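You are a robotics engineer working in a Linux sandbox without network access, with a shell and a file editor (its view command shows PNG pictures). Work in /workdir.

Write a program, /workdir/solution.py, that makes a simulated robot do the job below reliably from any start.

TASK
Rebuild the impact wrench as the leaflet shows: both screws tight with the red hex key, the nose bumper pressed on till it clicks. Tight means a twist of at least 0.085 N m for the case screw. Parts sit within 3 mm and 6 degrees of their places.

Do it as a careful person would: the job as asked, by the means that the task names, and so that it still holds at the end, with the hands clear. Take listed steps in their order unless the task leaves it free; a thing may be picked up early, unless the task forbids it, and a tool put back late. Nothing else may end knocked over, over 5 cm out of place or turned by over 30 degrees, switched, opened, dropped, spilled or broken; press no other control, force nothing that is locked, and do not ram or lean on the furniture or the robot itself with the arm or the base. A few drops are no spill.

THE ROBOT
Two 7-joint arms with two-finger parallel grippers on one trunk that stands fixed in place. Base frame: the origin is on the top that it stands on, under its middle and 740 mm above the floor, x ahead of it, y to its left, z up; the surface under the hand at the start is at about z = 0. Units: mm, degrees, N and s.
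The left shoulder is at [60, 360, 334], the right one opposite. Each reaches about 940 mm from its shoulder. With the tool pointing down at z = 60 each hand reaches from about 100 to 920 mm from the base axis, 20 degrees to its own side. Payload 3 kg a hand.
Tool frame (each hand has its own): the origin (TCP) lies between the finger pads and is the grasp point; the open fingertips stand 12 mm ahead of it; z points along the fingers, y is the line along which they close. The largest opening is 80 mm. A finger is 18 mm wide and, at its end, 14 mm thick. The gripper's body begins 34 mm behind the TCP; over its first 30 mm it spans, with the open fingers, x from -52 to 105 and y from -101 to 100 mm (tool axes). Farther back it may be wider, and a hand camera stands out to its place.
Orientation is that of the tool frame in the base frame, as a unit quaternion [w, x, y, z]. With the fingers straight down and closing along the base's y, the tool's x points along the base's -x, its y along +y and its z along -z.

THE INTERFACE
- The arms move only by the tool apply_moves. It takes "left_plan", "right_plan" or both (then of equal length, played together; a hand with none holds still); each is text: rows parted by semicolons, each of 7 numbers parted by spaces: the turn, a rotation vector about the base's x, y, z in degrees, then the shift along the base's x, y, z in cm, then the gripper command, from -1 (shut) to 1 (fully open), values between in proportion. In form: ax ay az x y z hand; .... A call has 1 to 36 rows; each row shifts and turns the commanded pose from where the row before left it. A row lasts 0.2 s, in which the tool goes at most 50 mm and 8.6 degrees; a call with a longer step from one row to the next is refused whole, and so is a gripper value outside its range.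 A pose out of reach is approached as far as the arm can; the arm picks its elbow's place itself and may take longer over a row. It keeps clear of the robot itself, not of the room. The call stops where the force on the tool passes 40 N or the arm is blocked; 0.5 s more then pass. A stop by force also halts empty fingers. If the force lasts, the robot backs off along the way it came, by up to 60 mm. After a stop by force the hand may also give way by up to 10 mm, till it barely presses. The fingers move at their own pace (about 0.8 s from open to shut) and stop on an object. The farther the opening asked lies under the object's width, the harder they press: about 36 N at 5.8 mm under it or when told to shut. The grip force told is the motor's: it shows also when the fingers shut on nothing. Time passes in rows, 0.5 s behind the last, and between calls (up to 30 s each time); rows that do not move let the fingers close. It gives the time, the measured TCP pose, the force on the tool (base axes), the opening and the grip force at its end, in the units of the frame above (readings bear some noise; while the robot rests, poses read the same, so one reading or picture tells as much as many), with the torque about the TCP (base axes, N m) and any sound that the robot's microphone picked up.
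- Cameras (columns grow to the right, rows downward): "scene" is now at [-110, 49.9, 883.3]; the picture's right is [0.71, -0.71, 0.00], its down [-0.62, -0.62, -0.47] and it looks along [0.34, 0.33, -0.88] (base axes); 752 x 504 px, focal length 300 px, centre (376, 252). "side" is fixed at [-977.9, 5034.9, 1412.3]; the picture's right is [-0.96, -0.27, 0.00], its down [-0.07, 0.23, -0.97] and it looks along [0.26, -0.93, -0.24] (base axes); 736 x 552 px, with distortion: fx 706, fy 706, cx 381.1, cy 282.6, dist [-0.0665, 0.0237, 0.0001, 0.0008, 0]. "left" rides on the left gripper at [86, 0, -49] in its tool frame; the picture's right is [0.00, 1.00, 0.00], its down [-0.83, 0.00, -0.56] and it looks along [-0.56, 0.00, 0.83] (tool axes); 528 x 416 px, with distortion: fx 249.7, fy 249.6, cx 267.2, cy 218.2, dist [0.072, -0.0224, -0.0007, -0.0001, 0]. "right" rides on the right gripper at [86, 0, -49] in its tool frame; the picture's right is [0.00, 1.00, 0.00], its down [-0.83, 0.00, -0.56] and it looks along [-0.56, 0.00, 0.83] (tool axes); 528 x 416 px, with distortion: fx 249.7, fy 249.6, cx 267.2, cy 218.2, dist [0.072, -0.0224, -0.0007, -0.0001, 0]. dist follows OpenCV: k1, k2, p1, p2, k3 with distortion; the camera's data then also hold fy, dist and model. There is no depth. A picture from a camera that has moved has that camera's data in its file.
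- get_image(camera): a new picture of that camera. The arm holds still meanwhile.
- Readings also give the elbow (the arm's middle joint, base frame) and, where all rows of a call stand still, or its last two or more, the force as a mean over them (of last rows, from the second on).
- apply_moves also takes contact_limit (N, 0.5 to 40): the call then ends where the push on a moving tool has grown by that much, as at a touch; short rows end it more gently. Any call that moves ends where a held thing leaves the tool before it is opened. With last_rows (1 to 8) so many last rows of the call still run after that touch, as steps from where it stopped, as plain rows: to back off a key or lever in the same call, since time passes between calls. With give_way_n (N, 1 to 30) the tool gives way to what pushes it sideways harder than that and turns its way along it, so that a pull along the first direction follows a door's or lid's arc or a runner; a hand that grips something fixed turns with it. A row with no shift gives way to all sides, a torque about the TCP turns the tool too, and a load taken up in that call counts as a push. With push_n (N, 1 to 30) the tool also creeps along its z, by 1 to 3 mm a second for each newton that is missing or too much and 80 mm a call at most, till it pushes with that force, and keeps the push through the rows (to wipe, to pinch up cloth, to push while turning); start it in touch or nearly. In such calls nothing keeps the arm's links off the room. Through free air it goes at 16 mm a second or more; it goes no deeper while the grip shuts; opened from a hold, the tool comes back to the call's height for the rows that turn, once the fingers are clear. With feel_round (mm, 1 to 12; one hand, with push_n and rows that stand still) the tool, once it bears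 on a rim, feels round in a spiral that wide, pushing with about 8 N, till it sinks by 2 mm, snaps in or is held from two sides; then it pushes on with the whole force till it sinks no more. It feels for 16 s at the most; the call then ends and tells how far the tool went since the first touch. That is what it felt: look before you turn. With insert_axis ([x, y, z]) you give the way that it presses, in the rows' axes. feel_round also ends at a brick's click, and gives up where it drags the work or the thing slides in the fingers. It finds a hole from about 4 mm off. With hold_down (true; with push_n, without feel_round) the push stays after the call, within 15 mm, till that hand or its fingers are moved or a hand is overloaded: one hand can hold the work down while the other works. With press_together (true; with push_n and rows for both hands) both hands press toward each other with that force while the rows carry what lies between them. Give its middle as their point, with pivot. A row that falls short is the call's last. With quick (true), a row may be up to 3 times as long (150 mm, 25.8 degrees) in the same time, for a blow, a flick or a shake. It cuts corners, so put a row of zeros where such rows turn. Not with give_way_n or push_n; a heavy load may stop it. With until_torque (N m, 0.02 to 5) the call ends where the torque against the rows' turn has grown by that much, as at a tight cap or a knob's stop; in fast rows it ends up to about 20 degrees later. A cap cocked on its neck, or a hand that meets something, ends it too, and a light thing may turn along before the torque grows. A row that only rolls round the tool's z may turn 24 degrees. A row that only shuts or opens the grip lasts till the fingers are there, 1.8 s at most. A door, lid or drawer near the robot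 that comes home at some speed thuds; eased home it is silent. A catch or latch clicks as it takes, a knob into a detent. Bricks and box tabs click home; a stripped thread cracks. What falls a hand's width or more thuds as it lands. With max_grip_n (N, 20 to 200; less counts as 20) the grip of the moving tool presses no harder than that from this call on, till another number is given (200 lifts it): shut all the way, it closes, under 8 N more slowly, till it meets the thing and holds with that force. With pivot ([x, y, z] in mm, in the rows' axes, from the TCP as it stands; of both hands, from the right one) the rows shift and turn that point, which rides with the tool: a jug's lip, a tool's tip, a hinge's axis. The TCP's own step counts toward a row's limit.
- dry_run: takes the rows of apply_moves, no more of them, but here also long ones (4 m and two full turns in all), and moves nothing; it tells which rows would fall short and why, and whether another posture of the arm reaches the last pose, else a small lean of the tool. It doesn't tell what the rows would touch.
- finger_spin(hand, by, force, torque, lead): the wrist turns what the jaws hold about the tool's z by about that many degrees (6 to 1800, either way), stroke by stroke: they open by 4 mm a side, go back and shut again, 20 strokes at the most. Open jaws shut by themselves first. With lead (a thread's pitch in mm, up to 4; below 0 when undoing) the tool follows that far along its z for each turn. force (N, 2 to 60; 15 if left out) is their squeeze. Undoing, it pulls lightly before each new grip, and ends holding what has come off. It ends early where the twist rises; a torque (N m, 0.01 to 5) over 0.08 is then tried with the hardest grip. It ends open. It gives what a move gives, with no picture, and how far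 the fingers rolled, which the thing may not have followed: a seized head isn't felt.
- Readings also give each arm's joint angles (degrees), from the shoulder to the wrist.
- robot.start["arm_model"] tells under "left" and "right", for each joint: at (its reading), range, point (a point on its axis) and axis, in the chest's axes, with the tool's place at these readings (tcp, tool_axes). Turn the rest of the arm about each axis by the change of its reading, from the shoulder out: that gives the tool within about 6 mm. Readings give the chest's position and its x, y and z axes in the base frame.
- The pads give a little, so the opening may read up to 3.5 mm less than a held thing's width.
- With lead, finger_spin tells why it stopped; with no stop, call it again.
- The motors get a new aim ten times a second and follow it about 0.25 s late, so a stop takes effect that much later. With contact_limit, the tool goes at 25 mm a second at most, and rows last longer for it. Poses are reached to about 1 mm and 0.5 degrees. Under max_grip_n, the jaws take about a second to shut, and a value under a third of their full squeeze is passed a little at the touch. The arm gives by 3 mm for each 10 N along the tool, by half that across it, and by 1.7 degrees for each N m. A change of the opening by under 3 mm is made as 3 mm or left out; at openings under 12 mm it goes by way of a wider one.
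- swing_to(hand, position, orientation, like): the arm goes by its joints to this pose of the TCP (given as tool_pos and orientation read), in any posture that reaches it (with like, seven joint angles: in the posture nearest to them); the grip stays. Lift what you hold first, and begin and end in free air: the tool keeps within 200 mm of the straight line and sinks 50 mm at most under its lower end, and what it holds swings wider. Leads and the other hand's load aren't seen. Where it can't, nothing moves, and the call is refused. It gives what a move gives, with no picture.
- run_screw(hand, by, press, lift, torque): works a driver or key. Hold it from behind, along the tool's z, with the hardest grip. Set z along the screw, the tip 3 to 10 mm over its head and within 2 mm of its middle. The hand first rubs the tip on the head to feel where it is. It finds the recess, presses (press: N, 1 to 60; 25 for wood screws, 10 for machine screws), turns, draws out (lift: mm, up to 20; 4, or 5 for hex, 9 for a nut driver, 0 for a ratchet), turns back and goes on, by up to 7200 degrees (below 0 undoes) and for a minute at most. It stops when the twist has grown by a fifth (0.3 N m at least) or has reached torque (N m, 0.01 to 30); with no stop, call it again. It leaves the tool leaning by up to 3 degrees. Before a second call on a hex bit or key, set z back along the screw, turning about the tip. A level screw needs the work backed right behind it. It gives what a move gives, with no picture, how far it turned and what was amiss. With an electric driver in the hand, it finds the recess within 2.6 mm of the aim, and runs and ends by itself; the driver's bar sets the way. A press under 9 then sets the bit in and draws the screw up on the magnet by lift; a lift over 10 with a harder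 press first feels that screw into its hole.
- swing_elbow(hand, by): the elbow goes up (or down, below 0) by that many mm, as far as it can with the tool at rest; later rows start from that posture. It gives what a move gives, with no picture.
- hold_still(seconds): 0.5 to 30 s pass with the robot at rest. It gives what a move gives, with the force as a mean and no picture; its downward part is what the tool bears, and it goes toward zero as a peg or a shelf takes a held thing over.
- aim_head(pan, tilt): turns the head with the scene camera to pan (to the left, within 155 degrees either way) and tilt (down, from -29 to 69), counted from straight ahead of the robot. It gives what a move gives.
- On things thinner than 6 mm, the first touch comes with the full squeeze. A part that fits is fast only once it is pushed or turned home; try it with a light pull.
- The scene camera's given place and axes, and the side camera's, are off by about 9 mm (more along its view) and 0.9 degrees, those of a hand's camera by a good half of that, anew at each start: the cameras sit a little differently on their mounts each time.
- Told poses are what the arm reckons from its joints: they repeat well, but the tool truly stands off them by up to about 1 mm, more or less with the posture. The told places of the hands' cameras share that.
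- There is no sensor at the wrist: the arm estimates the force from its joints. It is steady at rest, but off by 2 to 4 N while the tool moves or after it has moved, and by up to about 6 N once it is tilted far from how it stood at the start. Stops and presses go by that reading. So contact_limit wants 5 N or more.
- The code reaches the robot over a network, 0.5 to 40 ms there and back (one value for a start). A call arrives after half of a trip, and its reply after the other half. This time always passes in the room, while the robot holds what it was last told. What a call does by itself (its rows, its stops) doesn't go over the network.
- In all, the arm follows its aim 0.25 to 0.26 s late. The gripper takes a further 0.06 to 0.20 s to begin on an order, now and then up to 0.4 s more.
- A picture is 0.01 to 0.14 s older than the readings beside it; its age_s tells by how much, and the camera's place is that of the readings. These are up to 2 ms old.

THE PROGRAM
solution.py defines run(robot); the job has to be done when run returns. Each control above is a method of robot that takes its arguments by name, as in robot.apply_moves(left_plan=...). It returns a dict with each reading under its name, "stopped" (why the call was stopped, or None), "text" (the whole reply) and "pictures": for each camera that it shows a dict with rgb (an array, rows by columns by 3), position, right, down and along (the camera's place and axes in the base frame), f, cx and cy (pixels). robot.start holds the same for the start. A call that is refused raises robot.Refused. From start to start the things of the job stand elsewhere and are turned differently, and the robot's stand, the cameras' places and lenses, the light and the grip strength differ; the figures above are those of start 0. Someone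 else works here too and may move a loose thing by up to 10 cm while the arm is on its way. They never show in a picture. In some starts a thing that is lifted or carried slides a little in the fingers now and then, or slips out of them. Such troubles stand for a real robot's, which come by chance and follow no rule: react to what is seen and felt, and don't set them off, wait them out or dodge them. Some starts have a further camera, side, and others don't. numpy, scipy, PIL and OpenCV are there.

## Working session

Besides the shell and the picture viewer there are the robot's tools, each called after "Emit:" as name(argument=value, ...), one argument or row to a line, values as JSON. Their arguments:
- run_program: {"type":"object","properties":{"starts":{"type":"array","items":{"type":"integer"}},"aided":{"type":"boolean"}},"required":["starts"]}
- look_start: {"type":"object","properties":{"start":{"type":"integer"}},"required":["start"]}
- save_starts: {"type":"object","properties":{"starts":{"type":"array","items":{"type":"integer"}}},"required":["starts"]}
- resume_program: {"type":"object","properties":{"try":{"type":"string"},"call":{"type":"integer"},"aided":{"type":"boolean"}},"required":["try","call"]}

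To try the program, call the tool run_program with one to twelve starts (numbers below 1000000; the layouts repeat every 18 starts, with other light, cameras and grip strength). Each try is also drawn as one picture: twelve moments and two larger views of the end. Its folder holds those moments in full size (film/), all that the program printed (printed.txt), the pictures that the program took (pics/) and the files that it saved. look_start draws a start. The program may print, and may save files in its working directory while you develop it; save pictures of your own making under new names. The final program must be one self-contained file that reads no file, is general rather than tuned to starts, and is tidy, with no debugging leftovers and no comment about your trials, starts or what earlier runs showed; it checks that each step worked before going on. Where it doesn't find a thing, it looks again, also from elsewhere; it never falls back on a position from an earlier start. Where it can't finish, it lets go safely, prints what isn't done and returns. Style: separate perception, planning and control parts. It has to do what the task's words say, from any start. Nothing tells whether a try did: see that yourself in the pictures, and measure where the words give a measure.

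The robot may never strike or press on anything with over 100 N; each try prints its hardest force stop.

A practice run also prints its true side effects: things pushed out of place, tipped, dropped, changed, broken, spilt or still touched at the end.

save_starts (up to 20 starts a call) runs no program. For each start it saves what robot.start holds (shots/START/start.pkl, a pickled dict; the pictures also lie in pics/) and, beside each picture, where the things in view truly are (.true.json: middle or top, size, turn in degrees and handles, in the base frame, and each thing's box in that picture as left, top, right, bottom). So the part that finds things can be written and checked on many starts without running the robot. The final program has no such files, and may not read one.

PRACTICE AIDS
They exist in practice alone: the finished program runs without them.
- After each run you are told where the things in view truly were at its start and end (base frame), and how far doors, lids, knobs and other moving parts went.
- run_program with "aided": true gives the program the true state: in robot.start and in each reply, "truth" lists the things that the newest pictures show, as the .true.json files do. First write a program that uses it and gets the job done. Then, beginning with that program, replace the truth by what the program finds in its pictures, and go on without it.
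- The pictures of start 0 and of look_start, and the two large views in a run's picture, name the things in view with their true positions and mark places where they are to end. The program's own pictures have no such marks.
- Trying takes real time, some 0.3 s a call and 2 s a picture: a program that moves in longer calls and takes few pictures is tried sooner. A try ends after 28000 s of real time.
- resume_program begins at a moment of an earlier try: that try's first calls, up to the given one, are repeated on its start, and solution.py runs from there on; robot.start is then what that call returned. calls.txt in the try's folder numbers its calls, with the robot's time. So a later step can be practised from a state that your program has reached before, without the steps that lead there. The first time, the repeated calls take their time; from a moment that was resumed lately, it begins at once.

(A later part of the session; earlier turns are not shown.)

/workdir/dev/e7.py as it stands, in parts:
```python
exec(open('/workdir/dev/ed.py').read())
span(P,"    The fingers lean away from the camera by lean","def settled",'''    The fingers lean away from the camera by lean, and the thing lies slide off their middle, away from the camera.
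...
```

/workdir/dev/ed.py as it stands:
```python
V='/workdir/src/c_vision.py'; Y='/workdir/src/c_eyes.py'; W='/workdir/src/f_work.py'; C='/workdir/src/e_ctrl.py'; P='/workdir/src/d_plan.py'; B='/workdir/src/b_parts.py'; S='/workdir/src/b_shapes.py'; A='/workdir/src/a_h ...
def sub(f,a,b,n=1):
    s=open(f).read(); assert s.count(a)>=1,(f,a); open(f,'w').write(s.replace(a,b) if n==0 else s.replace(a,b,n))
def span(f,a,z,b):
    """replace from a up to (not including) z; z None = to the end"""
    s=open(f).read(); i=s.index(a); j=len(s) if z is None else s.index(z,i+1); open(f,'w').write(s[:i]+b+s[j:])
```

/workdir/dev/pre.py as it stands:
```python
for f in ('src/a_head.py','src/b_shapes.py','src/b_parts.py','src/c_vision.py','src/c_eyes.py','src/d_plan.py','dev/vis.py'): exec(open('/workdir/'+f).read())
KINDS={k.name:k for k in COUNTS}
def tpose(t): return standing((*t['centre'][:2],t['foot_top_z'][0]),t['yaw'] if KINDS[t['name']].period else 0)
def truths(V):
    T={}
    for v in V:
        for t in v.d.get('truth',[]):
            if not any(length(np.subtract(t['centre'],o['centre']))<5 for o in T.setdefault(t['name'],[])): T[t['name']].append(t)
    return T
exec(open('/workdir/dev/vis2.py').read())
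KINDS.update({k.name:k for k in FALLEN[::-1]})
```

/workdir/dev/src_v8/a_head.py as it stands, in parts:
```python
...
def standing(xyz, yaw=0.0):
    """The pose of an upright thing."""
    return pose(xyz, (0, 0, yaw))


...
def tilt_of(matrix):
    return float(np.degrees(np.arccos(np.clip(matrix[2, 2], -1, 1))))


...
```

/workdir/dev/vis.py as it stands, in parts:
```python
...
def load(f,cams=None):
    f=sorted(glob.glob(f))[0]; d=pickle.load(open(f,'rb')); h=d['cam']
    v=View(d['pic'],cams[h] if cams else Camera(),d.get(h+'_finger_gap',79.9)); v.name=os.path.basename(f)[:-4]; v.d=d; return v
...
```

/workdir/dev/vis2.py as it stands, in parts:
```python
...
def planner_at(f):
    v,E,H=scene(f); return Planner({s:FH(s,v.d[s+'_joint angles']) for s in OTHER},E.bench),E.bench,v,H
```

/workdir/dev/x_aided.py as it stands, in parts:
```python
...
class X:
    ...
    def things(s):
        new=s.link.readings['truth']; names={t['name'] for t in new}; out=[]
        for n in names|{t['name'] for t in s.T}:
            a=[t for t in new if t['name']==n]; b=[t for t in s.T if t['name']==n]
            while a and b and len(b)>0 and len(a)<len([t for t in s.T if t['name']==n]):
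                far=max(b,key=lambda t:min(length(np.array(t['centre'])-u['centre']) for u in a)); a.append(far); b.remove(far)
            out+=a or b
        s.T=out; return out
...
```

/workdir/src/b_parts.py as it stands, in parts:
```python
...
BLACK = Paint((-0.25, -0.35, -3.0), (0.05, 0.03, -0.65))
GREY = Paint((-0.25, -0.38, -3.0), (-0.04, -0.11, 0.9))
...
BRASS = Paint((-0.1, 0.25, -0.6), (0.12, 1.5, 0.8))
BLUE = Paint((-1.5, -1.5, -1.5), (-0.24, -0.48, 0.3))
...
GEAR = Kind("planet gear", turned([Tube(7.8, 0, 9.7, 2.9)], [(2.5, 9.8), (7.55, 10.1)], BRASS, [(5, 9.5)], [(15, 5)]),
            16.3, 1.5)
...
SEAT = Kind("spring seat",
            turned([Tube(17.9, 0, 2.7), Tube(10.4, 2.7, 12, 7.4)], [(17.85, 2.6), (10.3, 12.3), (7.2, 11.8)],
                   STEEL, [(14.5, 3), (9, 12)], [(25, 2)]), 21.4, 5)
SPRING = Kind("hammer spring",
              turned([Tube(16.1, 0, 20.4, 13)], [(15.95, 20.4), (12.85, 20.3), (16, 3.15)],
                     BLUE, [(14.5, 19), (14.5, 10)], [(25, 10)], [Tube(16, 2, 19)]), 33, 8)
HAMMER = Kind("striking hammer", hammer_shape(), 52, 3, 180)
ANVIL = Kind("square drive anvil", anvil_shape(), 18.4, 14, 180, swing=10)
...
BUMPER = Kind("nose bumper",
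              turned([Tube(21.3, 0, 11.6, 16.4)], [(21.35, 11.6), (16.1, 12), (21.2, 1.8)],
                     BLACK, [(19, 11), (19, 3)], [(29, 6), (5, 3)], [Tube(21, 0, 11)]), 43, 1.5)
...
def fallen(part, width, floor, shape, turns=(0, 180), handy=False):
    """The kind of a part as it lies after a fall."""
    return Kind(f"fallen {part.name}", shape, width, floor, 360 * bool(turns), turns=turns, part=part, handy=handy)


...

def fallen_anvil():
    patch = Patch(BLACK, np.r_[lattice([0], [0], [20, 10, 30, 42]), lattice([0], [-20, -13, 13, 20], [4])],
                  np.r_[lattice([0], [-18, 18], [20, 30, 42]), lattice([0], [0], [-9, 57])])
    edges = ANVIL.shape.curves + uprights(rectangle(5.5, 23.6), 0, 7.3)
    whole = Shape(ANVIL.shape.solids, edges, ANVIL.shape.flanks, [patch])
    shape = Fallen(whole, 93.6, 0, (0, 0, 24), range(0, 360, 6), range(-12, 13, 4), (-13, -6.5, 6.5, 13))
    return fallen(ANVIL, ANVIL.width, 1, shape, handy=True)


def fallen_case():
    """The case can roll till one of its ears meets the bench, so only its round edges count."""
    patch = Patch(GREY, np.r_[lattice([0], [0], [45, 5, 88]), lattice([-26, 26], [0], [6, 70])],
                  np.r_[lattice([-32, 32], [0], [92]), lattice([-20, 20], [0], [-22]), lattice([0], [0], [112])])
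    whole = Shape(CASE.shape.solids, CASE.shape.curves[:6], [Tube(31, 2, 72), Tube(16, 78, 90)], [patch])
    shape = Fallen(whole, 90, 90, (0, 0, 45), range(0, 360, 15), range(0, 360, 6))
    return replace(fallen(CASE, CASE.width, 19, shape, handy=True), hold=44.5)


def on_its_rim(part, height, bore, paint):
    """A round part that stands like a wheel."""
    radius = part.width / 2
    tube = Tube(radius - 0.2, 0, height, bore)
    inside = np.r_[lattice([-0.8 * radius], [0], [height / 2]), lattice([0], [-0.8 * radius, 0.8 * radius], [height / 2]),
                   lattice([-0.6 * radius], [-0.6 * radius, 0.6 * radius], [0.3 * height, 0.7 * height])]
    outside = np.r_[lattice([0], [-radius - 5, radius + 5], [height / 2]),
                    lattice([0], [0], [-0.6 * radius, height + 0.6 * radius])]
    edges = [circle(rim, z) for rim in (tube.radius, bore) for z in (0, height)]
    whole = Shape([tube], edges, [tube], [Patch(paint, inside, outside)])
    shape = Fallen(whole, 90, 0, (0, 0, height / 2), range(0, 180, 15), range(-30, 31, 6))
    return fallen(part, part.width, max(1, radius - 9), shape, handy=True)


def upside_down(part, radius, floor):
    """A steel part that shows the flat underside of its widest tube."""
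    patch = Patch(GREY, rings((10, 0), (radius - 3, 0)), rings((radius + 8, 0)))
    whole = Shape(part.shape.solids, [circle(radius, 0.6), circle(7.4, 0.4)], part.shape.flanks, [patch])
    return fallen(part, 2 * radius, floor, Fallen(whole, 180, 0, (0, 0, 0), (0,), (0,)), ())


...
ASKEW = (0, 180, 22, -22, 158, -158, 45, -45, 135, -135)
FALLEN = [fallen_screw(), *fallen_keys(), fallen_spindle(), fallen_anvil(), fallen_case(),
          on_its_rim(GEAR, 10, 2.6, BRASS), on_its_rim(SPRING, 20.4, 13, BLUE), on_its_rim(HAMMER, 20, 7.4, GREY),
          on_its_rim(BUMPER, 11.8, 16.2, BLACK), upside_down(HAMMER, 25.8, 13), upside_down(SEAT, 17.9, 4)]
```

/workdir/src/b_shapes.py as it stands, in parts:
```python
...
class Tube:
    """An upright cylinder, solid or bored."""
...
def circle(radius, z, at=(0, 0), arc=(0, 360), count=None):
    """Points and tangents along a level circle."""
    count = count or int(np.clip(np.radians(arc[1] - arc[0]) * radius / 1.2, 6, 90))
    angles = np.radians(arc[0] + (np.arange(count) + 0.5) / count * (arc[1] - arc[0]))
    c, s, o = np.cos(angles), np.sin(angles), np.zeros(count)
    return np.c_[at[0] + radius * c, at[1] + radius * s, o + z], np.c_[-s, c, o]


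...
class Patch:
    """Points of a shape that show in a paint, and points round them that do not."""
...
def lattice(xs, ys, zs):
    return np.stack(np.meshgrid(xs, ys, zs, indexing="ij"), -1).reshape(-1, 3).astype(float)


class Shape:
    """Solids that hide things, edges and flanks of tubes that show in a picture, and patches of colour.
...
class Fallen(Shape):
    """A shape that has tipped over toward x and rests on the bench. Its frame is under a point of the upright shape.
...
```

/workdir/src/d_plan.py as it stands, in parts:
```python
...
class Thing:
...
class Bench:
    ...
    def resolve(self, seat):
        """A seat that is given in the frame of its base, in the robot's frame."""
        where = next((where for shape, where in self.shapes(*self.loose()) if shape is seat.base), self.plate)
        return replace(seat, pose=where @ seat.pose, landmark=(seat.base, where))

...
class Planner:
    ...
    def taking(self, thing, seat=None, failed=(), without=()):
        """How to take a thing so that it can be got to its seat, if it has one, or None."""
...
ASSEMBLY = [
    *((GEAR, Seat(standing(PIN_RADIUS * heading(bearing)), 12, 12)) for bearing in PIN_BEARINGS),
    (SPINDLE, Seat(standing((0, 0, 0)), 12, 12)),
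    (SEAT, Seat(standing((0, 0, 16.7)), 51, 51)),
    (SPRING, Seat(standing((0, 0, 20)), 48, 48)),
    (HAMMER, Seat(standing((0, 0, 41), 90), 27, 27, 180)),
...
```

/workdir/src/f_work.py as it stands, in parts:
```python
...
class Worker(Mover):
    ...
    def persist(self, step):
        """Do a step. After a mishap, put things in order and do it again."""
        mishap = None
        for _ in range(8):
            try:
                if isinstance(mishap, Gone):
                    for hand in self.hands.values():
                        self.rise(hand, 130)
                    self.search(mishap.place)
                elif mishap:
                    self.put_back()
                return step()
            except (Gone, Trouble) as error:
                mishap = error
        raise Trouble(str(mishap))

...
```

```bash
cd /workdir; sed -n 361,705p src/d_plan.py
```

```text
    def way(self, start, end, rooms, other, load=(), attempts=300):
        """Postures to go through, joint by joint in straight lines, from one posture to another, or None."""
        ends = [self.clearance(np.array([start, end]), room, other, load) for room in rooms]

        def free(*stops):
            steps = steps_through(stops, 2)
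            for room, gaps in zip(rooms, ends):
                needed = np.full(len(steps), 25.0)
                for posture, gap in zip((start, end), gaps):
                    needed = np.minimum(needed, gap - 3 + 0.4 * np.abs(steps - posture).max(1))
                if any(np.any(self.clearance(steps[some], room, other, load) < needed[some])
                       for some in (slice(0, None, 6), slice(None))):
                    return False
            return True

        if free(start, end):
            return [end]
        lifted = [[self.kinematics.follow(posture, raised(self.kinematics.tool(posture), by)) for by in (50, 110, 180)]
                  for posture in (start, end)]
        for first, second in zip(*lifted):
            for stops in ([first], [second], [first, second]):
                if all(stop is not None for stop in stops) and free(start, *stops, end):
                    return stops + [end]
        folded = [np.array([posture[0] + share * posture[2], -15, 0, 115, 0, 60, posture[6]])
                  for share in (1, 0) for posture in (start, (start + end) / 2, end)]
        for stops in ([folded[1]], [folded[0]], [folded[2]], folded[0:3:2], [folded[4]], folded[3::2]):
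            if self.kinematics.margin(np.array(stops)).min() > 5 and free(start, *stops, end):
                return stops + [end]
        low, high = self.kinematics.range.T + np.array([[8], [-8]])
        for attempt in range(attempts):
            shares = (0.5,) if attempt % 2 else (0.25, 0.75)
            stops = [np.clip(start + share * (end - start) + self.random.normal(0, 8 + attempt / 8, 7), low, high)
                     for share in shares]
            if self.clearance(np.array(stops), rooms[-1], other, load).min() > 25 and free(start, *stops, end):
                return stops + [end]
        return None


OTHER = {"left": "right", "right": "left"}
LEANS = (8, 14, 20, 27, 35, -8, -16, -24, -34, -45)


def grip_pose(thing, turn, lean, slide):
    """A pose of the tool in which it holds a thing.

    The fingers lean away from the camera by lean, and the thing lies slide off their middle, away from the camera.
    On a low thing, leaning fingers bear only near their lowest corner, so it lies no farther from that than will do.
    """
    cos, sin, _ = heading(lean)
    floor = max(thing.kind.floor, 0.7 - thing.pose[2, 3])
    band = min(thing.kind.height - floor, 18)
    rise = FINGERTIP * cos + 9 * abs(sin)
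    back = (rise - band / 2) * sin / cos + slide
    if lean:
        farthest = max(4.5, (band - 5) * cos / abs(sin)) + FINGERTIP * abs(sin) - 9 * cos
        back = np.sign(lean) * min(np.sign(lean) * back, farthest)
    return thing.pose @ pointing_down((thing.kind.hold, 0, floor + rise) - back * heading(turn), turn) @ pose(turn=(0, -lean, 0))


def settled(thing, tool):
    """The pose of the tool in a thing's frame once the shut fingers have centred it, and lined it up if it is long."""
    grip = inverse(thing.pose) @ tool
    if thing.kind.turns:
        grip = standing((0, 0, 0), -wrapped(yaw_of(grip), 180)) @ grip
    return grip @ pose((0, inverse(grip)[1, 3], 0))


def backed_off(tool, by):
    return tool @ pose((0, 0, -by))


def load_of(kind, grip):
    """Small spheres, in the tool frame, round the lower rims of a held thing."""
    rims = [corners[:len(corners) // 2:1 + len(corners) // 18] for corners in (solid.corners() for solid in kind.shape.solids)]
    return [(*point, 3) for point in moved(inverse(grip), np.concatenate(rims))]


@dataclass
class Reach:
    """How an arm gets to a pose: it swings to joints, where the tool is at hover, while the other arm is parked."""
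    side: str
    tool: np.ndarray
    hover: np.ndarray
    joints: np.ndarray
    park: np.ndarray
    cost: float
    partner: "Reach" = None     # how the other arm then comes to meet it


class Planner:
    """Chooses the hand, the grip and the posture for taking and for placing things."""

    def __init__(self, hands, bench):
        self.hands, self.bench = hands, bench

    def hand_cost(self, tools, gap, room, least):
        """A cost for how near the hand comes to anything, or None if it comes nearer than least."""
        points = np.array([moved(tool, hand_points(gap)) for tool in tools])
        near = room.distance(points).min()
        if near < least or points[..., 2].min() < 0.5 or ArmPlanner.PEDESTALS.distance(points).min() < 11:
            return None
        return 2.5 * max(0, 20 - near) + 80 * max(0, 0.3 - near)

    def way(self, hand, joints):
        """The postures through which an arm gets to a posture, if possible high above all loose things."""
        other = self.hands[OTHER[hand.side]]
        load = load_of(hand.load.kind, hand.load.grip) if hand.load else ()
        room, body = self.bench.room(), other.planner.body(other.joints)
        way = (hand.planner.way(hand.joints, joints, [Bench.COVER, room], body, load, 120)
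               or hand.planner.way(hand.joints, joints, [room], body, load))
        if way is None:
            raise Trouble(f"the {hand.side} arm has no free way")
        return way

    def level_way(self, hand, way):
        """Poses of the tool along a way, turned so that the held thing stays upright, or None if that won't do."""
        grip = hand.load.grip
        places = [hand.kinematics.tool(joints) @ inverse(grip) for joints in steps_through([hand.joints, *way], 15)]
        tilts = [tilt_of(place) for place in places]
        if max(tilts) > 75 or max(tilts[0], tilts[-1]) > 15:
            return None
        yaws = [np.degrees(np.arctan2(place[1, 0] - place[0, 1], place[0, 0] + place[1, 1])) for place in places]
        tools = [standing(place[:3, 3], yaw) @ grip for place, yaw in zip(places[1:], yaws[1:])]
        return None if self.hand_cost(tools, hand.gap, self.bench.room(), 8) is None else tools

    def reach(self, side, tool, hovers, room, after=()):
        """The best way for one arm to a pose, and on to those after it, from the first hover that serves, or None."""
        hand, idle = self.hands[side], self.hands[OTHER[side]]
        parks = sorted(ArmPlanner.PARKS, key=lambda park: np.abs(park - idle.joints).max())
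        near_idle = length(tool[:2, 3] - idle.kinematics.shoulder[:2]) < 300
        best = None
        for lower, hover in enumerate(hovers):
            for other, park in enumerate(parks if near_idle else parks[:1]):
                extra = 8 * lower + 4 * bool(other) + 10 * (np.abs(park - idle.joints).max() > 40)
                if best and best.cost < extra + 5:
                    continue
                found = hand.planner.posture_for([hover, tool, *after], room, idle.planner.body(park), hand.joints)
                if found and (best is None or found[0] + extra < best.cost):
                    best = Reach(side, tool, hover, found[1], park, found[0] + extra)
            if best:
                break
        return best

    @staticmethod
    def cheapest(options, solve, failed, best=None):
        """Solve (cost, side, tool) options, cheap ones first, passing over those like the ones that failed."""
        for cost, side, tool in sorted(options, key=lambda option: option[0]):
            if best and best.cost < cost + 8:
                break
            if any(side == bad.side and apart(tool, bad.tool) < 8 and length(turn_between(tool, bad.tool)) < 9
                   for bad in failed):
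                continue
            found = solve(side, tool)
            if found:
                found.cost += cost
                best = found if best is None or found.cost < best.cost else best
        return best

    def grips(self, thing, room, lean):
        """The (cost, side, tool) options in which a hand fits round a thing."""
        kind, options = thing.kind, []
        styles = [(tilt, max(kind.slide, 3 * (tilt > 0))) for tilt in LEANS] if lean else [(0, kind.slide), (0, 4)]
        for tilt, slide in dict.fromkeys(styles):
            for turn in kind.turns or range(0, 360, 10 if lean else 15):
                tool = grip_pose(thing, turn, tilt, slide)
                cost = self.hand_cost([tool, backed_off(tool, 35)], kind.opening, room, 3)
                if cost is not None:
                    cost += abs(tilt) + 20 * (lean or slide != kind.slide) + abs(wrapped(turn, 180)) * bool(kind.turns)
                    options += [(cost + self.bias(side, tool), side, tool) for side in self.hands]
        return options

    def taking(self, thing, seat=None, failed=(), without=()):
        """How to take a thing so that it can be got to its seat, if it has one, or None."""
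        room = self.bench.room(thing, *without)

        def solve(side, tool):
            hovers = [backed_off(tool, by) for by in thing.kind.hovers]
            found = self.reach(side, tool, hovers, room, after=[raised(tool, thing.kind.sunk + 20)])
            if found and seat:
                grip = settled(thing, tool)
                if thing.kind.fallen:
                    then = (self.righting if thing.kind.handy else self.meeting)(side, thing.kind, grip)
                else:
                    then = self.placing(side, thing, grip, seat, first=True)
                if then is None:
                    return None
                found.cost += then.cost / 2
            return found

        best = self.cheapest(self.grips(thing, room, False), solve, failed)
        if (best is None or best.cost > 70) and thing.kind is not WASHER and (thing.kind.fallen or not (seat and seat.straight)):
            best = self.cheapest(self.grips(thing, room, True), solve, failed, best)
        return best

    def blocker(self, thing, failed):
        """A loose neighbour that can be taken, and without which the thing can be taken too, or None."""
        neighbours = [other for other in self.bench.loose() if other is not thing and not other.kind.level]
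        for other in sorted(neighbours, key=lambda other: apart(other.pose, thing.pose)):
            if apart(other.pose, thing.pose) < 200 and self.taking(thing, None, failed, [other]) and self.taking(other):
                return other
        return None

    def free_places(self, side, thing):
        """Seats on the bare bench with room all round, the handiest first."""
        x, y = np.meshgrid(np.arange(200, 501, 30), np.arange(-450, 551, 30))
        spots = np.c_[x.ravel(), y.ravel(), np.ones(x.size)]
        space = np.minimum(self.bench.room(thing).distance(spots, 200), ArmPlanner.PEDESTALS.distance(spots, 200) - 30)
        costs = [self.bias(side, pose(spot)) + 0.01 * length(spot[:2] - self.bench.plate[:2, 3]) + max(0, 130 - gap)
                 for spot, gap in zip(spots, space)]
        return [Seat(pose((*spots[index, :2], 0)), 6, 100) for index in np.argsort(costs)[:6]]

    def spare_seat(self, hand, then):
        """The best place on the bench or in the rack from which a hand's load can be taken again for a seat, or None."""
        thing, costs = hand.load.thing, []
        holes = [seat for seat in map(self.bench.resolve, SPARE_HOLES) if not self.bench.height_at(seat.pose, 10)]
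        for seat in holes if thing.kind in (KEY, SCREW) else self.free_places(hand.side, thing):
            down = self.placing(hand.side, thing, hand.load.grip, seat, first=True)
            up = down and self.taking(Thing(thing.kind, seat.pose), then)
            if up:
                costs.append((down.cost + up.cost, seat))
                if down.cost + up.cost < 35:
                    break
        return min(costs, key=lambda entry: entry[0], default=(0, None))[1]

    def looking(self, side, point, distance, slant=0.0, bearings=range(0, 360, 30), failed=()):
        """How to have a hand's camera look at a point from a distance, slant off the vertical, or None."""
        room, options = self.bench.room(), []
        for bearing in bearings:
            camera = pointing_down(point, bearing) @ pose(turn=(0, -slant, 0)) @ pose((0, 0, -distance), (0, 0, 90))
            tool = camera @ inverse(MOUNT)
            sight = np.linspace(point, camera[:3, 3], 20)[2:]
            past_mast = (length(sight[:, None] - ArmPlanner.MAST[:, :3]) - ArmPlanner.MAST[:, 3]).min() > 15
            if past_mast and room.distance(moved(tool, hand_points(80))).min() > 35:
                options.append((0, side, tool))

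        def solve(_, tool):
            found = self.reach(side, tool, [tool], room)
            if found and self.hands[side].planner.clearance(found.joints, room, self.idle_body(found)) > 25:
                return found
            return None

        return self.cheapest(options, solve, failed)

    def hovering(self, sides, where, sink=0):
        """How to hold one of these hands pointing down at a place from which it can sink that far, or None."""
        room = self.bench.room()
        options = [(0, side, pointing_down(where[:3, 3], yaw)) for side in sides for yaw in range(0, 360, 60)]
        return self.cheapest(options, lambda side, tool: self.reach(side, tool, [tool], room, [raised(tool, -sink)]), ())

    def meeting(self, side, kind, grip):
        """How a hand offers a fallen part to the other, which takes it by its top, or None."""
        part, giver, taker, room = kind.part, self.hands[side], self.hands[OTHER[side]], self.bench.room()
        held = inverse(kind.shape.rest) @ grip
        giving = KDTree(moved(held, hand_points(kind.opening)))
        grips = [grip_pose(Thing(part, np.eye(4)), turn, 0, part.slide) for turn in part.turns or range(0, 360, 15)]
        gaps = [giving.query(moved(each, hand_points(part.opening)))[0].min() for each in grips]
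        if max(gaps) < 2:
            return None
        bearing, offers = 90 if side == "left" else -90, []
        for x, tilt, roll in product((380, 480), (20, 45, 70, 90), range(0, 360, 45)):
            tool = pointing_down((x, 0, 300), bearing) @ pose(turn=(0, -tilt, 0)) @ pose(turn=(0, 0, roll))
            offer = tool @ inverse(grips[np.argmax(gaps)]) @ held
            if offer[2, 2] > 0.2 or offer[1, 2] * bearing > 0:
                continue
            give, hover = self.reach(side, offer, [offer], room, [backed_off(offer, 90)]), backed_off(tool, 110)
            take = give and taker.planner.posture_for([hover, tool], room, giver.planner.body(give.joints, False), give.park)
            if take:
                partner = Reach(taker.side, tool, hover, take[1], give.joints, take[0])
                offers.append(replace(give, cost=give.cost + partner.cost, partner=partner))
        return min(offers, key=lambda offer: offer.cost, default=None)

    def righting(self, side, kind, grip):
        """How a hand stands a fallen part on a free place, so near to upright that it settles there, or None."""
        held, room = inverse(kind.shape.rest) @ grip, self.bench.room()
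        for tilt in range(0, 21, 4) if held[2, 2] < 0.1 else ():
            attitude = pose(turn=(0, tilt, 0))
            foot = moved(attitude, kind.part.shape.corners)[:, 2].min()
            lowest = min(foot, moved(attitude @ held, hand_points(kind.opening))[:, 2].min())
            if foot - lowest < 4:
                tools = [seat.pose @ standing((0, 0, 1.5 - lowest), yaw) @ attitude @ held
                         for seat in self.free_places(side, None)[::2] for yaw in range(0, 360, 45)]
                options = [(tilt, side, tool) for tool in tools if self.hand_cost([tool], kind.opening, room, 12) is not None]
                return self.cheapest(options, lambda _, tool: self.reach(side, tool, [raised(tool, 120)], room), ())
        return None

    def idle_body(self, reach):
        return self.hands[OTHER[reach.side]].planner.body(reach.park)

    def bias(self, side, tool):
        """A small cost for poses that are not at a handy distance from the shoulder."""
        distance = length(tool[:2, 3] - self.hands[side].kinematics.shoulder[:2])
        return 0.1 * max(0, 330 - distance, distance - 650)

    def can_place(self, hand, seat):
        return self.placing(hand.side, hand.load.thing, hand.load.grip, seat, first=True) is not None

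    def placing(self, side, thing, grip, seat, failed=(), first=False):
        """How to bring a held thing to its seat, or None."""
        if side == seat.cramped or seat.straight and (tilt_of(grip) < 174 or grip[2, 3] > thing.kind.height):
            return None
        room = self.bench.room(thing)
        yaws = np.arange(0, 360, seat.period) if seat.period else np.arange(0, 360, 30) - yaw_of(grip)
        options = []
        for yaw in yaws:
            tool = seat.pose @ standing((0, 0, 0), yaw) @ grip
            cost = self.hand_cost([tool], thing.kind.release, room, 0.3 if first else -2)
            if cost is not None:
                options.append((cost, side, tool))

        def solve(_, tool):
            return self.reach(side, tool, [raised(tool, by) for by in seat.hovers], room)

        if first:
            for cost, _, tool in sorted(options, key=lambda option: option[0]):
                found = solve(side, tool)
                if found:
                    found.cost += cost
                    return found
            return None
        return self.cheapest(options, solve, failed)


# The parts in the leaflet's order, each with its seat.
ASSEMBLY = [
    *((GEAR, Seat(standing(PIN_RADIUS * heading(bearing)), 12, 12)) for bearing in PIN_BEARINGS),
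    (SPINDLE, Seat(standing((0, 0, 0)), 12, 12)),
    (SEAT, Seat(standing((0, 0, 16.7)), 51, 51)),
    (SPRING, Seat(standing((0, 0, 20)), 48, 48)),
    (HAMMER, Seat(standing((0, 0, 41), 90), 27, 27, 180)),
    (ANVIL, Seat(standing((0, 0, 20)), 8, 8, 180, base=HAMMER.shape)),
    (WASHER, Seat(standing((0, 0, 11)), 39, 39, base=ANVIL.shape, drop=3.5)),
    (CASE, Seat(standing((0, 0, 0), 90), 110, 110, 180)),
    *((SCREW, Seat(standing((x, 0, 5.5)), 54, 105, base=CASE.shape, drop=6.5, ends=PLATE_HOLES))
      for x in (HOLE_RADIUS, -HOLE_RADIUS)),
]
SCREW_HEADS = [Seat(standing((x, 0, 71)), 1, 39, base=CASE.shape, straight=True) for x in (HOLE_RADIUS, -HOLE_RADIUS)]
KEY_HOME = Seat(standing(KEY_HOLE), KEY.sunk, 75, 360, base=RACK)
SPARE_HOLES = [replace(KEY_HOME, pose=standing(hole, yaw)) for hole in SCREW_HOLES for yaw in range(0, 360, 30)]
NOSE = Seat(standing((0, 0, 79)), 12, 31, base=CASE.shape)


def home_of(thing):
    """The place from which a held thing was taken."""
    return Seat(thing.pose, thing.kind.sunk, 75, 360 * bool(thing.kind.period))
```

```bash
cd /workdir; cat > /tmp/e.py <<'EOF'
exec(open('/workdir/dev/ed.py').read())
span(B,'def on_its_rim','def upside_down','''def on_its_rim(part, paint, radius, height, bore):
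    """A round part that stands like a wheel."""
    tube, inner, outer = Tube(radius, 0, height, bore), 0.82 * radius, radius + 5.5
    inside = np.r_[lattice([-inner], [0], [height / 2]), lattice([0], [-inner, inner], [height / 2]),
                   lattice([-0.6 * radius], [-0.6 * radius, 0.6 * radius], [0.3 * height, 0.7 * height])]
    outside = np.r_[lattice([0], [-outer, outer], [0.2 * height, 0.8 * height]),
                    lattice([-inner], [0], [-0.6 * radius, height + 0.6 * radius])]
    edges = [circle(rim, z) for rim in (radius, bore) for z in (0, height)]
    whole = Shape([tube], edges, [tube], [Patch(paint, inside, outside)])
    shape = Fallen(whole, 90, 0, (0, 0, height / 2), range(0, 180, 15), range(-30, 31, 6))
    return fallen(part, part.width, max(1, radius - 8.7), shape, handy=True)


''')
span(B,'          on_its_rim(GEAR',None,'''          on_its_rim(GEAR, BRASS, 7.95, 10, 2.6), on_its_rim(SPRING, BLUE, 15.9, 20.4, 13),
          on_its_rim(HAMMER, GREY, 25.8, 20, 7.4), on_its_rim(BUMPER, BLACK, 21.3, 11.8, 16.2),
          upside_down(HAMMER, 25.8, 13), upside_down(SEAT, 17.9, 4)]
''')
sub(W,'''        mishap = None
        for _ in range(8):''','''        mishap = None
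        for _ in range(12):''')
EOF
python3 /tmp/e.py; cat dev/side.py; cat dev/trace.py; cat dev/lg.sh; cat dev/rs.py; ls runs/044_start94/*.pkl | wc -l; df -h . | tail -1
```

```text
exec(open('/workdir/dev/pre.py').read())
d='/workdir/runs/'+sys.argv[1]+'/'; part=globals()[sys.argv[2]]; at=np.array(sys.argv[3].split(','),float); items=[]
for f in sys.argv[4:]:
    v,E,H=scene(d+f+'*'); views=[v]; E.bench.carried.add(part)
    E.bench.things=[t for t in E.bench.things if t.kind is not part or t.fitted]; best=None
    for kind in [part]+[k for k in FALLEN if k.part is part]:
        out=[]
        for g in E.guesses(views,kind,BENCH):
            if all(apart(g,t_.pose)>8 for t_ in E.bench.things):
                w,m=judge(views,kind.shape,g,E.bench.screens(g),8,kind.shape.turns); out.append((m,w,colour_match(views,kind.shape,w[None,:3,3],yaw_of(w))[0]))
                if length(w[:2,3]-at)<70 and kind.fallen and (best is None or m>best[0]): best=(m,w,kind)
        print(f,kind.name[:12],' '.join('%.2f/c%.2f(%.0f,%.0f,%.0f)'%(m,c,*w[:2,3],yaw_of(w)) for m,w,c in sorted(out,key=lambda e:-e[0])[:2]))
    if best:
        m,w,kind=best; p=kind.shape.patches[0]; items.append((v,drawn(v,kind.shape,w)+[v.project(moved(w,p.inside)),v.project(moved(w,p.outside))],'%s %.2f'%(v.name[:4],m)))
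overlay(items,cols=4,cell=280)

# ---- development only: logging
import pickle,time,functools
np.set_printoptions(precision=1,suppress=True,linewidth=170)
LOG=open('log.txt','w'); STATE=dict(n=0,tag='',depth=0,t=0)
def log(*a): print('%6.1f'%STATE['t'],'  '*STATE['depth'],*a,file=LOG,flush=True)
def brief(x):
    if isinstance(x,np.ndarray) and x.shape==(4,4): return '<%.1f %.1f %.1f y%.1f t%.1f>'%(*x[:3,3],yaw_of(x),min(tilt_of(x),180-tilt_of(x)))
    if isinstance(x,Thing): return x.kind.name.split()[-1]+brief(x.pose)
    if isinstance(x,Kind): return x.name
    if isinstance(x,Hand): return x.side
    if isinstance(x,Reach): return 'Reach(%s %s hover%.0f c%.0f q%s)'%(x.side,brief(x.tool),length(x.hover[:3,3]-x.tool[:3,3]),x.cost,x.joints.round())
    if isinstance(x,Seat): return 'seat'+brief(x.pose)
    if isinstance(x,Shape): return 'shape'
    if isinstance(x,dict): return 'reply'
    if isinstance(x,(list,tuple)): return '['+' '.join(map(brief,x))+']'
    if isinstance(x,float): return '%.2f'%x
    return str(x)[:90]
def traced(cls,*names):
    for name in names:
        def wrap(f,name=name):
            def g(self,*a,**k):
                log('>',name,*map(brief,a)); STATE['depth']+=1; old=STATE['tag']; STATE['tag']=name+''.join('_'+x.kind.name.split()[-1] for x in [(y.load and y.load.thing) if isinstance(y,Hand) else y for y in a] if isinstance(x,Thing))[:12]
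                try: r=f(self,*a,**k)
                except Exception as e: log('!!',name,repr(e)); raise
                finally: STATE['depth']-=1; STATE['tag']=old
                if r is not None: log('<',name,brief(r))
                return r
            return g
        if hasattr(cls,name): setattr(cls,name,wrap(getattr(cls,name)))
_call=Link.call
def call(self,name,**k):
    STATE['n']+=1
    try: r=_call(self,name,**k)
    except Exception as e: log('#%d'%STATE['n'],name,'REFUSED',str(e)[:300]); raise
    R=self.readings; STATE['t']=R['time']
    side=k.get('hand') or ('left' if 'left_plan' in k else 'right' if 'right_plan' in k else None)
    if name=='get_image':
        d={a:b for a,b in R.items() if a not in('pictures',)}; d['pic']=r['pictures'][k['camera']]; d['cam']=k['camera']; d.update(STATE.get('extra',lambda:{})())
        pickle.dump(d,open('%04d_%s.pkl'%(STATE['n'],STATE['tag']),'wb'))
    elif name=='dry_run':
        if 'short' in r['text']: log('#%d dry'%STATE['n'],r['text'][:260].replace('\n',' | '))
    elif side:
        rest=[l for l in r['text'].split('\n') if not l.startswith(('chest','head','left_','right_','time','left m','right m','left j','right j'))]
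        w,x,y,z=R[side+'_orientation']; T=pose(R[side+'_tool_pos'],Rotation.from_quat([x,y,z,w]).as_rotvec(degrees=True))
        log('#%d'%STATE['n'],name[:5],side[0],brief(T),'F',np.array(R[side+'_contact_force']),'gap',R[side+'_finger_gap'],{a:b for a,b in k.items() if a not in('hand','left_plan','right_plan','position','orientation','like','insert_axis')} or '',
            'dq%.0f'%np.abs(np.array(k['like'])-R[side+'_joint angles']).max() if 'like' in k else '',' | '.join(rest).replace('the force on the tool changed by as much as was asked','TOUCH').split('; the commanded pose')[0][:500])
    return r
Link.call=call
traced(Mover,'take','grasp','make_room','set_down','bring','insert','let_go','draw_out','put','lay_down','pass_over','take_fallen','stand_up')
traced(Worker,'fit','tighten','return_key','survey','calibrate','search','press_bumper')
traced(Eyes,'find','aim','seated')
KINDS={k.name:k for k in COUNTS}
def truth_of(kind,where):
    T=[t for t in STATE['link'].readings.get('truth',[]) if t['name']==kind.name]
    if not T: return ''
    c=moved(where,(0,0,kind.height/2)); t=min(T,key=lambda t:length(c-t['centre']))
    return 'err%s yaw%.0f tilt%.0f'%(c-t['centre'],wrapped(yaw_of(where)-t['yaw'],180)*bool(kind.period),t['tilt'])
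def wrapf(name,after):
    f=globals()[name]
    def g(*a,**k):
        r=f(*a,**k); after(r,*a,**k); return r
    globals()[name]=g
def wrapm(cls,name,after):
    f=getattr(cls,name)
    def g(*a,**k):
        r=f(*a,**k); after(r,*a,**k); return r
    setattr(cls,name,g)
NAMES={k.shape:k for k in COUNTS}
def _m(r,view,shape,guess,*a,**k):
    if not STATE.get('quiet'): log('measure',NAMES[shape].name if shape in NAMES else 'fixture','m%.2f'%r[1],np.roll(way_between(guess,r[0]),3),truth_of(NAMES[shape],r[0]) if shape in NAMES else brief(r[0]))
wrapf('measure',_m)
wrapm(Eyes,'correct_grip',lambda f,e,view,hand:log('grip m%.2f'%f.match,f.values,truth_of(hand.load.kind,view.tool@inverse(hand.load.grip))))
wrapm(Eyes,'refind_grip',lambda f,e,views,hand:log('REGRIP m%.2f'%f.match,f.values,truth_of(hand.load.kind,views[-1].tool@inverse(hand.load.grip))))
wrapm(Eyes,'true_camera',lambda r,e,views:log('camera',r,views[0].source.offset,brief(e.bench.plate)))
_stock=Eyes.take_stock
def stock(self,*a):
    old=list(self.bench.things); STATE['quiet']=True; r=_stock(self,*a); STATE['quiet']=False
    for t in old:
        if t not in self.bench.things: log('STOCK -',brief(t))
    for t in self.bench.things:
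        if t not in old: log('STOCK +',brief(t),truth_of(t.kind,t.pose) if old else '')
    if r: log('LEADS',brief(r))
    return r
Eyes.take_stock=stock
_init=Worker.__init__
def init(w,robot):
    _init(w,robot); STATE['link']=w.link; STATE['w']=w
    STATE['extra']=lambda:dict(things=[(t.kind.name,t.pose.copy(),t.fitted) for t in w.bench.things],held={s:(h.load.kind.name,h.load.grip.copy(),copy(h.load.thing.pose)) for s,h in w.hands.items() if h.load},
        fixtures={n:w.bench.fixtures[globals()[n]] for n in ('JIG','RACK','LEAFLET','STAND') if globals()[n] in w.bench.fixtures},cams={s:(c.offset.copy(),c.wood) for s,c in w.eyes.cameras.items()})
Worker.__init__=init
for _c in (Trouble,Gone):
    def _i(self,*a,_o=_c.__init__): _o(self,*a); print('t%.0f #%d'%(STATE['t'],STATE['n']),type(self).__name__,self)
    _c.__init__=_i

def true_thing(kind,where):
    T=[t for t in STATE['link'].readings.get('truth',[]) if t['name']==kind.name]
    c=moved(where,(0,0,kind.height/2))
    return min(T,key=lambda t:length(c-t['centre'])) if T else None
def _lined(target,w,hand,seat,*_):
    kind=hand.load.kind; t=true_thing(kind,hand.held_pose); v=STATE.get('view'); y0=STATE.get('y0')
    if t and seat.landmark and seat.base is not RACK and y0 is not None:
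        err=moved(v.tool@inverse(hand.load.grip),(0,0,kind.height/2))-t['centre']; goal=target@inverse(hand.load.grip)
        spots=[np.array((285,y0,0))+d for d in ([PIN_RADIUS*heading(a) for a in PIN_BEARINGS] if kind is GEAR else [(0,41,0),(0,-41,0)] if kind in(SCREW,KEY) else [(0,0,0)])]
        miss=min(((goal[:3,3]-err-s)[:2] for s in spots),key=length); R=target[:2,:2]
        log('MISS',kind.name.split()[-1],hand.side[0],'%.2f'%length(miss),'tool %.2f %.2f'%tuple(R.T@miss),'grip %.2f %.2f'%tuple(R.T@-err[:2]),'tilt %.1f'%t['tilt'])
wrapm(Mover,'line_up',_lined)
def _looked(v,e,hand):
    STATE['view']=v
    for t in STATE['link'].readings.get('truth',[]):
        if t['name']=='thrust washer' and 'y0' not in STATE: STATE['y0']=round((t['centre'][1]+125)/50)*50
wrapm(Eyes,'look',_looked)

wrapm(Planner,'level_way',lambda r,p,hand,way:log('LEVEL',r and len(r),len(way),'dq%.0f'%np.abs(way[-1]-hand.joints).max()))
wrapm(Planner,'way',lambda r,p,hand,joints:hand.load and log('WAY',len(r),(joints-hand.joints).round()))
#!/bin/bash
# lg.sh run t0 t1 [width]
grep -v -e '> park' -e swing -e '> aim' -e '< aim' -e '> find' -e '< find' -e '< take' -e '< grasp' -e '> bring' -e '< bring' -e '> insert' -e '< insert' -e 'let_go' -e '> seated' -e '< seated' -e '> take' -e '!! take' -e '!! fit' /workdir/runs/$1*/log.txt | awk -v a=${2:-0} -v b=${3:-99999} '$1>=a && $1<=b' | sed -e "s/'contact_limit'/cl/; s/  */ /g; s/'push_n'/push/; s/'feel_round'/feel/; s/the [a-z]* tool went since the first touch/went/; s/stopped in row [0-9]* ([a-z]* hand)//; s/apply //; s/measure /M /; s/\.0\b//g; s/\. / /g; s/stops so far: [0-9]*, the hardest at [0-9]* N//; s/{'by.*15}//; s/^ //; s/^\([0-9]*\)\.[0-9]/\1/; s/-0\([] >]\)/0\1/g; s/\[ /[/g; s/: TOUCH/T/" | cut -c1-${4:-170}
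import glob,re,sys,collections
rows=[]
for f in sorted(glob.glob('/workdir/runs/*/log.txt')):
    run=f.split('/')[3]
    if run[:3]<sys.argv[1]: continue
    miss=None; last=None; t0=0; out=[]
    for l in open(f):
        m=re.search(r'MISS key (\w) ([\d.]+) tool (\S+) (\S+)',l)
        if m: miss=float(m[2]); t0=float(l.split()[0])
        if '> tighten' in l: out.append('|')
        m=re.search(r'run_s (\w) <(\S+) (\S+) (\S+) y(\S+) t(\S+)>.*turned: (\S+)(.*)',l)
        if m:
            why=m[8]; w='T' if 'twist' in why else 'NR' if 'no recess' in why else 'LEFT' if 'left its' in why else 'SLID' if 'slid off' in why else 'NT' if 'no touch' in why else '' if not why.strip() else why[:30]
            out.append('%s/%s%s/t%.0f'%('%.1f'%miss if miss is not None else '-',m[7],w,float(m[6])))
    if out: print(run[4:],' '.join(out)[:330])
111
/dev/vda        252G  9.5G   72G  12% /
```

```bash
cd /workdir; cat > /tmp/e.py <<'EOF'
exec(open('/workdir/dev/ed.py').read())
sub(B,'''def fallen_anvil():
''','''def fallen_anvils():
    """The anvil lies with its wings about level, or is propped on the tip of one."""
''')
span(B,'''    shape = Fallen(whole, 93.6, 0''','def fallen_case','''    lying = partial(Fallen, whole, point=(0, 0, 24), yaws=range(0, 360, 6), turns=range(-12, 13, 4))
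    return [fallen(ANVIL, ANVIL.width, 1, lying(93.6, 0, rocks=(-13, -6.5, 6.5, 13)), handy=True),
            fallen(ANVIL, ANVIL.width, 8, lying(112.5, 90), handy=True)]


''')
sub(B,'fallen_anvil(), ','*fallen_anvils(), ')
EOF
python3 /tmp/e.py; cat > /tmp/t.py <<'EOF'
exec(open('/workdir/dev/pre.py').read())
for f in sorted(glob.glob('/workdir/runs/044_start94/*.pkl')):
    d=pickle.load(open(f,'rb'))
    T=[t for t in d.get('truth',[]) if 'anvil' in t['name'] and t['tilt']>100]
    if T: print(os.path.basename(f),T[0]['centre'],T[0]['tilt'],T[0]['yaw'])
EOF
python3 /tmp/t.py | head -12; sed -n 1,40p dev/vis2.py
```

```text
0294_search.pkl [433.0, -357.0, 15.0] 113 88.0
0297_find_anvil.pkl [433.0, -357.0, 15.0] 113 88.0
0302_search.pkl [433.0, -357.0, 15.0] 113 88.0
0304_search.pkl [433.0, -357.0, 15.0] 113 88.0
0307_find_anvil.pkl [433.0, -357.0, 15.0] 113 88.0
0312_search.pkl [433.0, -357.0, 15.0] 113 88.0
0314_find_anvil.pkl [433.0, -357.0, 15.0] 113 88.0
0321_search.pkl [433.0, -357.0, 15.0] 113 88.0
0327_search.pkl [433.0, -357.0, 15.0] 113 88.0
0334_search.pkl [433.0, -357.0, 15.0] 113 88.0
0336_search.pkl [433.0, -357.0, 15.0] 113 88.0
0338_search.pkl [433.0, -357.0, 15.0] 113 88.0
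def scene(f):
    """view, eyes with bench as logged"""
    E=Eyes(None,Bench()); v=load(f,E.cameras); d=v.d
    for s,(o,w) in d['cams'].items(): E.cameras[s].offset=o; E.cameras[s].wood=w
    E.bench.fixtures={globals()[n]:p for n,p in d['fixtures'].items()}; E.bench.things=[Thing(KINDS[n],p,f) for n,p,f in d['things']]
    class H: side=d['cam']; load=None; gap=v.gap; pose=v.tool
    if H.side in d['held']: n,g,p=d['held'][H.side]; H.load=Load(Thing(KINDS[n],p),inverse(g))
    E.look=lambda h:v
    return v,E,H
def full(v): return np.array([[12,12],[515,403.]])
ST0=pickle.load(open(sorted(glob.glob('/workdir/shots/*/start.pkl'))[0],'rb'))
class FH:
    def __init__(s,side,q): s.side=side; s.kinematics=Kinematics(ST0['arm_model'][side],ST0['chest position']); s.planner=ArmPlanner(s.kinematics); s.joints=np.array(q,float)
def planner_at(f):
    v,E,H=scene(f); return Planner({s:FH(s,v.d[s+'_joint angles']) for s in OTHER},E.bench),E.bench,v,H
```

```bash
cd /workdir; python3 dev/side.py 044_start94 ANVIL 433,-357 0294 0297 0302 0307; cat > /tmp/t.py <<'EOF'
exec(open('/workdir/dev/pre.py').read())
import time
P,B,v,H=planner_at('/workdir/runs/044_start94/0297*')
B.things=[t for t in B.things if t.kind.part is not ANVIL]
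K=[k for k in FALLEN if k.part is ANVIL][1]
for yaw in (0,90,180,270):
    th=Thing(K,standing((433,-357,0),yaw)); B.things.append(th); t=time.time()
    r=P.taking(th,B.resolve(ASSEMBLY[7][1])); print(yaw,r and (r.side,r.cost,tilt_of(r.tool)),time.time()-t); B.things.remove(th)
EOF
python3 /tmp/t.py
```

```text
0294 square drive 0.41/c0.86(433,-357,90) 0.21/c0.64(407,-24,-12)
0294 fallen squar 0.20/c0.67(410,-17,27)
0294 fallen squar 0.20/c0.69(414,-54,-61) 0.00/c0.58(394,-124,96)
0297 square drive 0.17/c0.53(693,-549,92) 0.17/c0.71(423,-363,61)
0297 fallen squar 0.36/c0.81(618,-548,40) 0.16/c0.63(422,-360,156)
0297 fallen squar 0.19/c0.37(433,-357,-2) 0.08/c0.65(363,-548,160)
0302 square drive 0.39/c0.86(434,-357,90) 0.35/c0.90(417,-34,96)
0302 fallen squar 0.24/c0.63(216,-32,84)
0302 fallen squar 0.18/c0.73(255,-84,-19) 0.16/c0.82(230,-89,135)
0307 square drive 0.18/c0.64(593,-554,112) 0.16/c0.43(278,-550,91)
0307 fallen squar 0.35/c0.64(583,-551,26) 0.15/c0.74(414,-352,148)
0307 fallen squar 0.12/c0.50(566,-535,131) 0.11/c0.50(413,-352,133)
0 None 0.6410837173461914
90 None 0.8832569122314453
180 None 0.6250050067901611
270 None 0.8287642002105713
```

View /workdir/m.png

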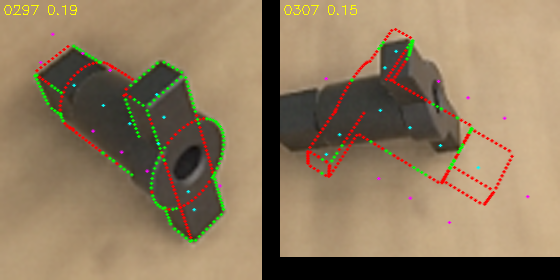

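```bash
cd /workdir; cat > /tmp/e.py <<'EOF'
exec(open('/workdir/dev/ed.py').read())
sub(B,'''def fallen_anvils():
    """The anvil lies with its wings about level, or is propped on the tip of one."""
''','''def fallen_anvil():
''')
span(B,'''    lying = partial(Fallen, whole''','def fallen_case','''    shape = Fallen(whole, 93.6, 0, (0, 0, 24), range(0, 360, 6), range(-12, 13, 4), (-13, -6.5, 6.5, 13))
    return fallen(ANVIL, ANVIL.width, 1, shape, handy=True)


''')
sub(B,'*fallen_anvils(), ','fallen_anvil(), ')
EOF
python3 /tmp/e.py; bash dev/mk.sh; cat src/*.py | awk 'length>120' | wc -l;  cat src/*.py | awk 'length>130' | wc -l; tail -c 200 src/b_shapes.py | cat -A | tail -3; head -c 100 src/b_parts.py | cat -A | head -3
```

```text
36
3
    def edges(self, eye):$
        points, tangents = self.whole.edges(moved(inverse(self.rest), eye))$
        return moved(self.rest, points), tangents @ self.rest[:3, :3].T$
$
STEEL = Paint((-0.22, -0.34, -0.1), (-0.12, -0.19, 0.9))$
SLATE = Paint((-0.23, -0.38, -0.9), (-0.12
```

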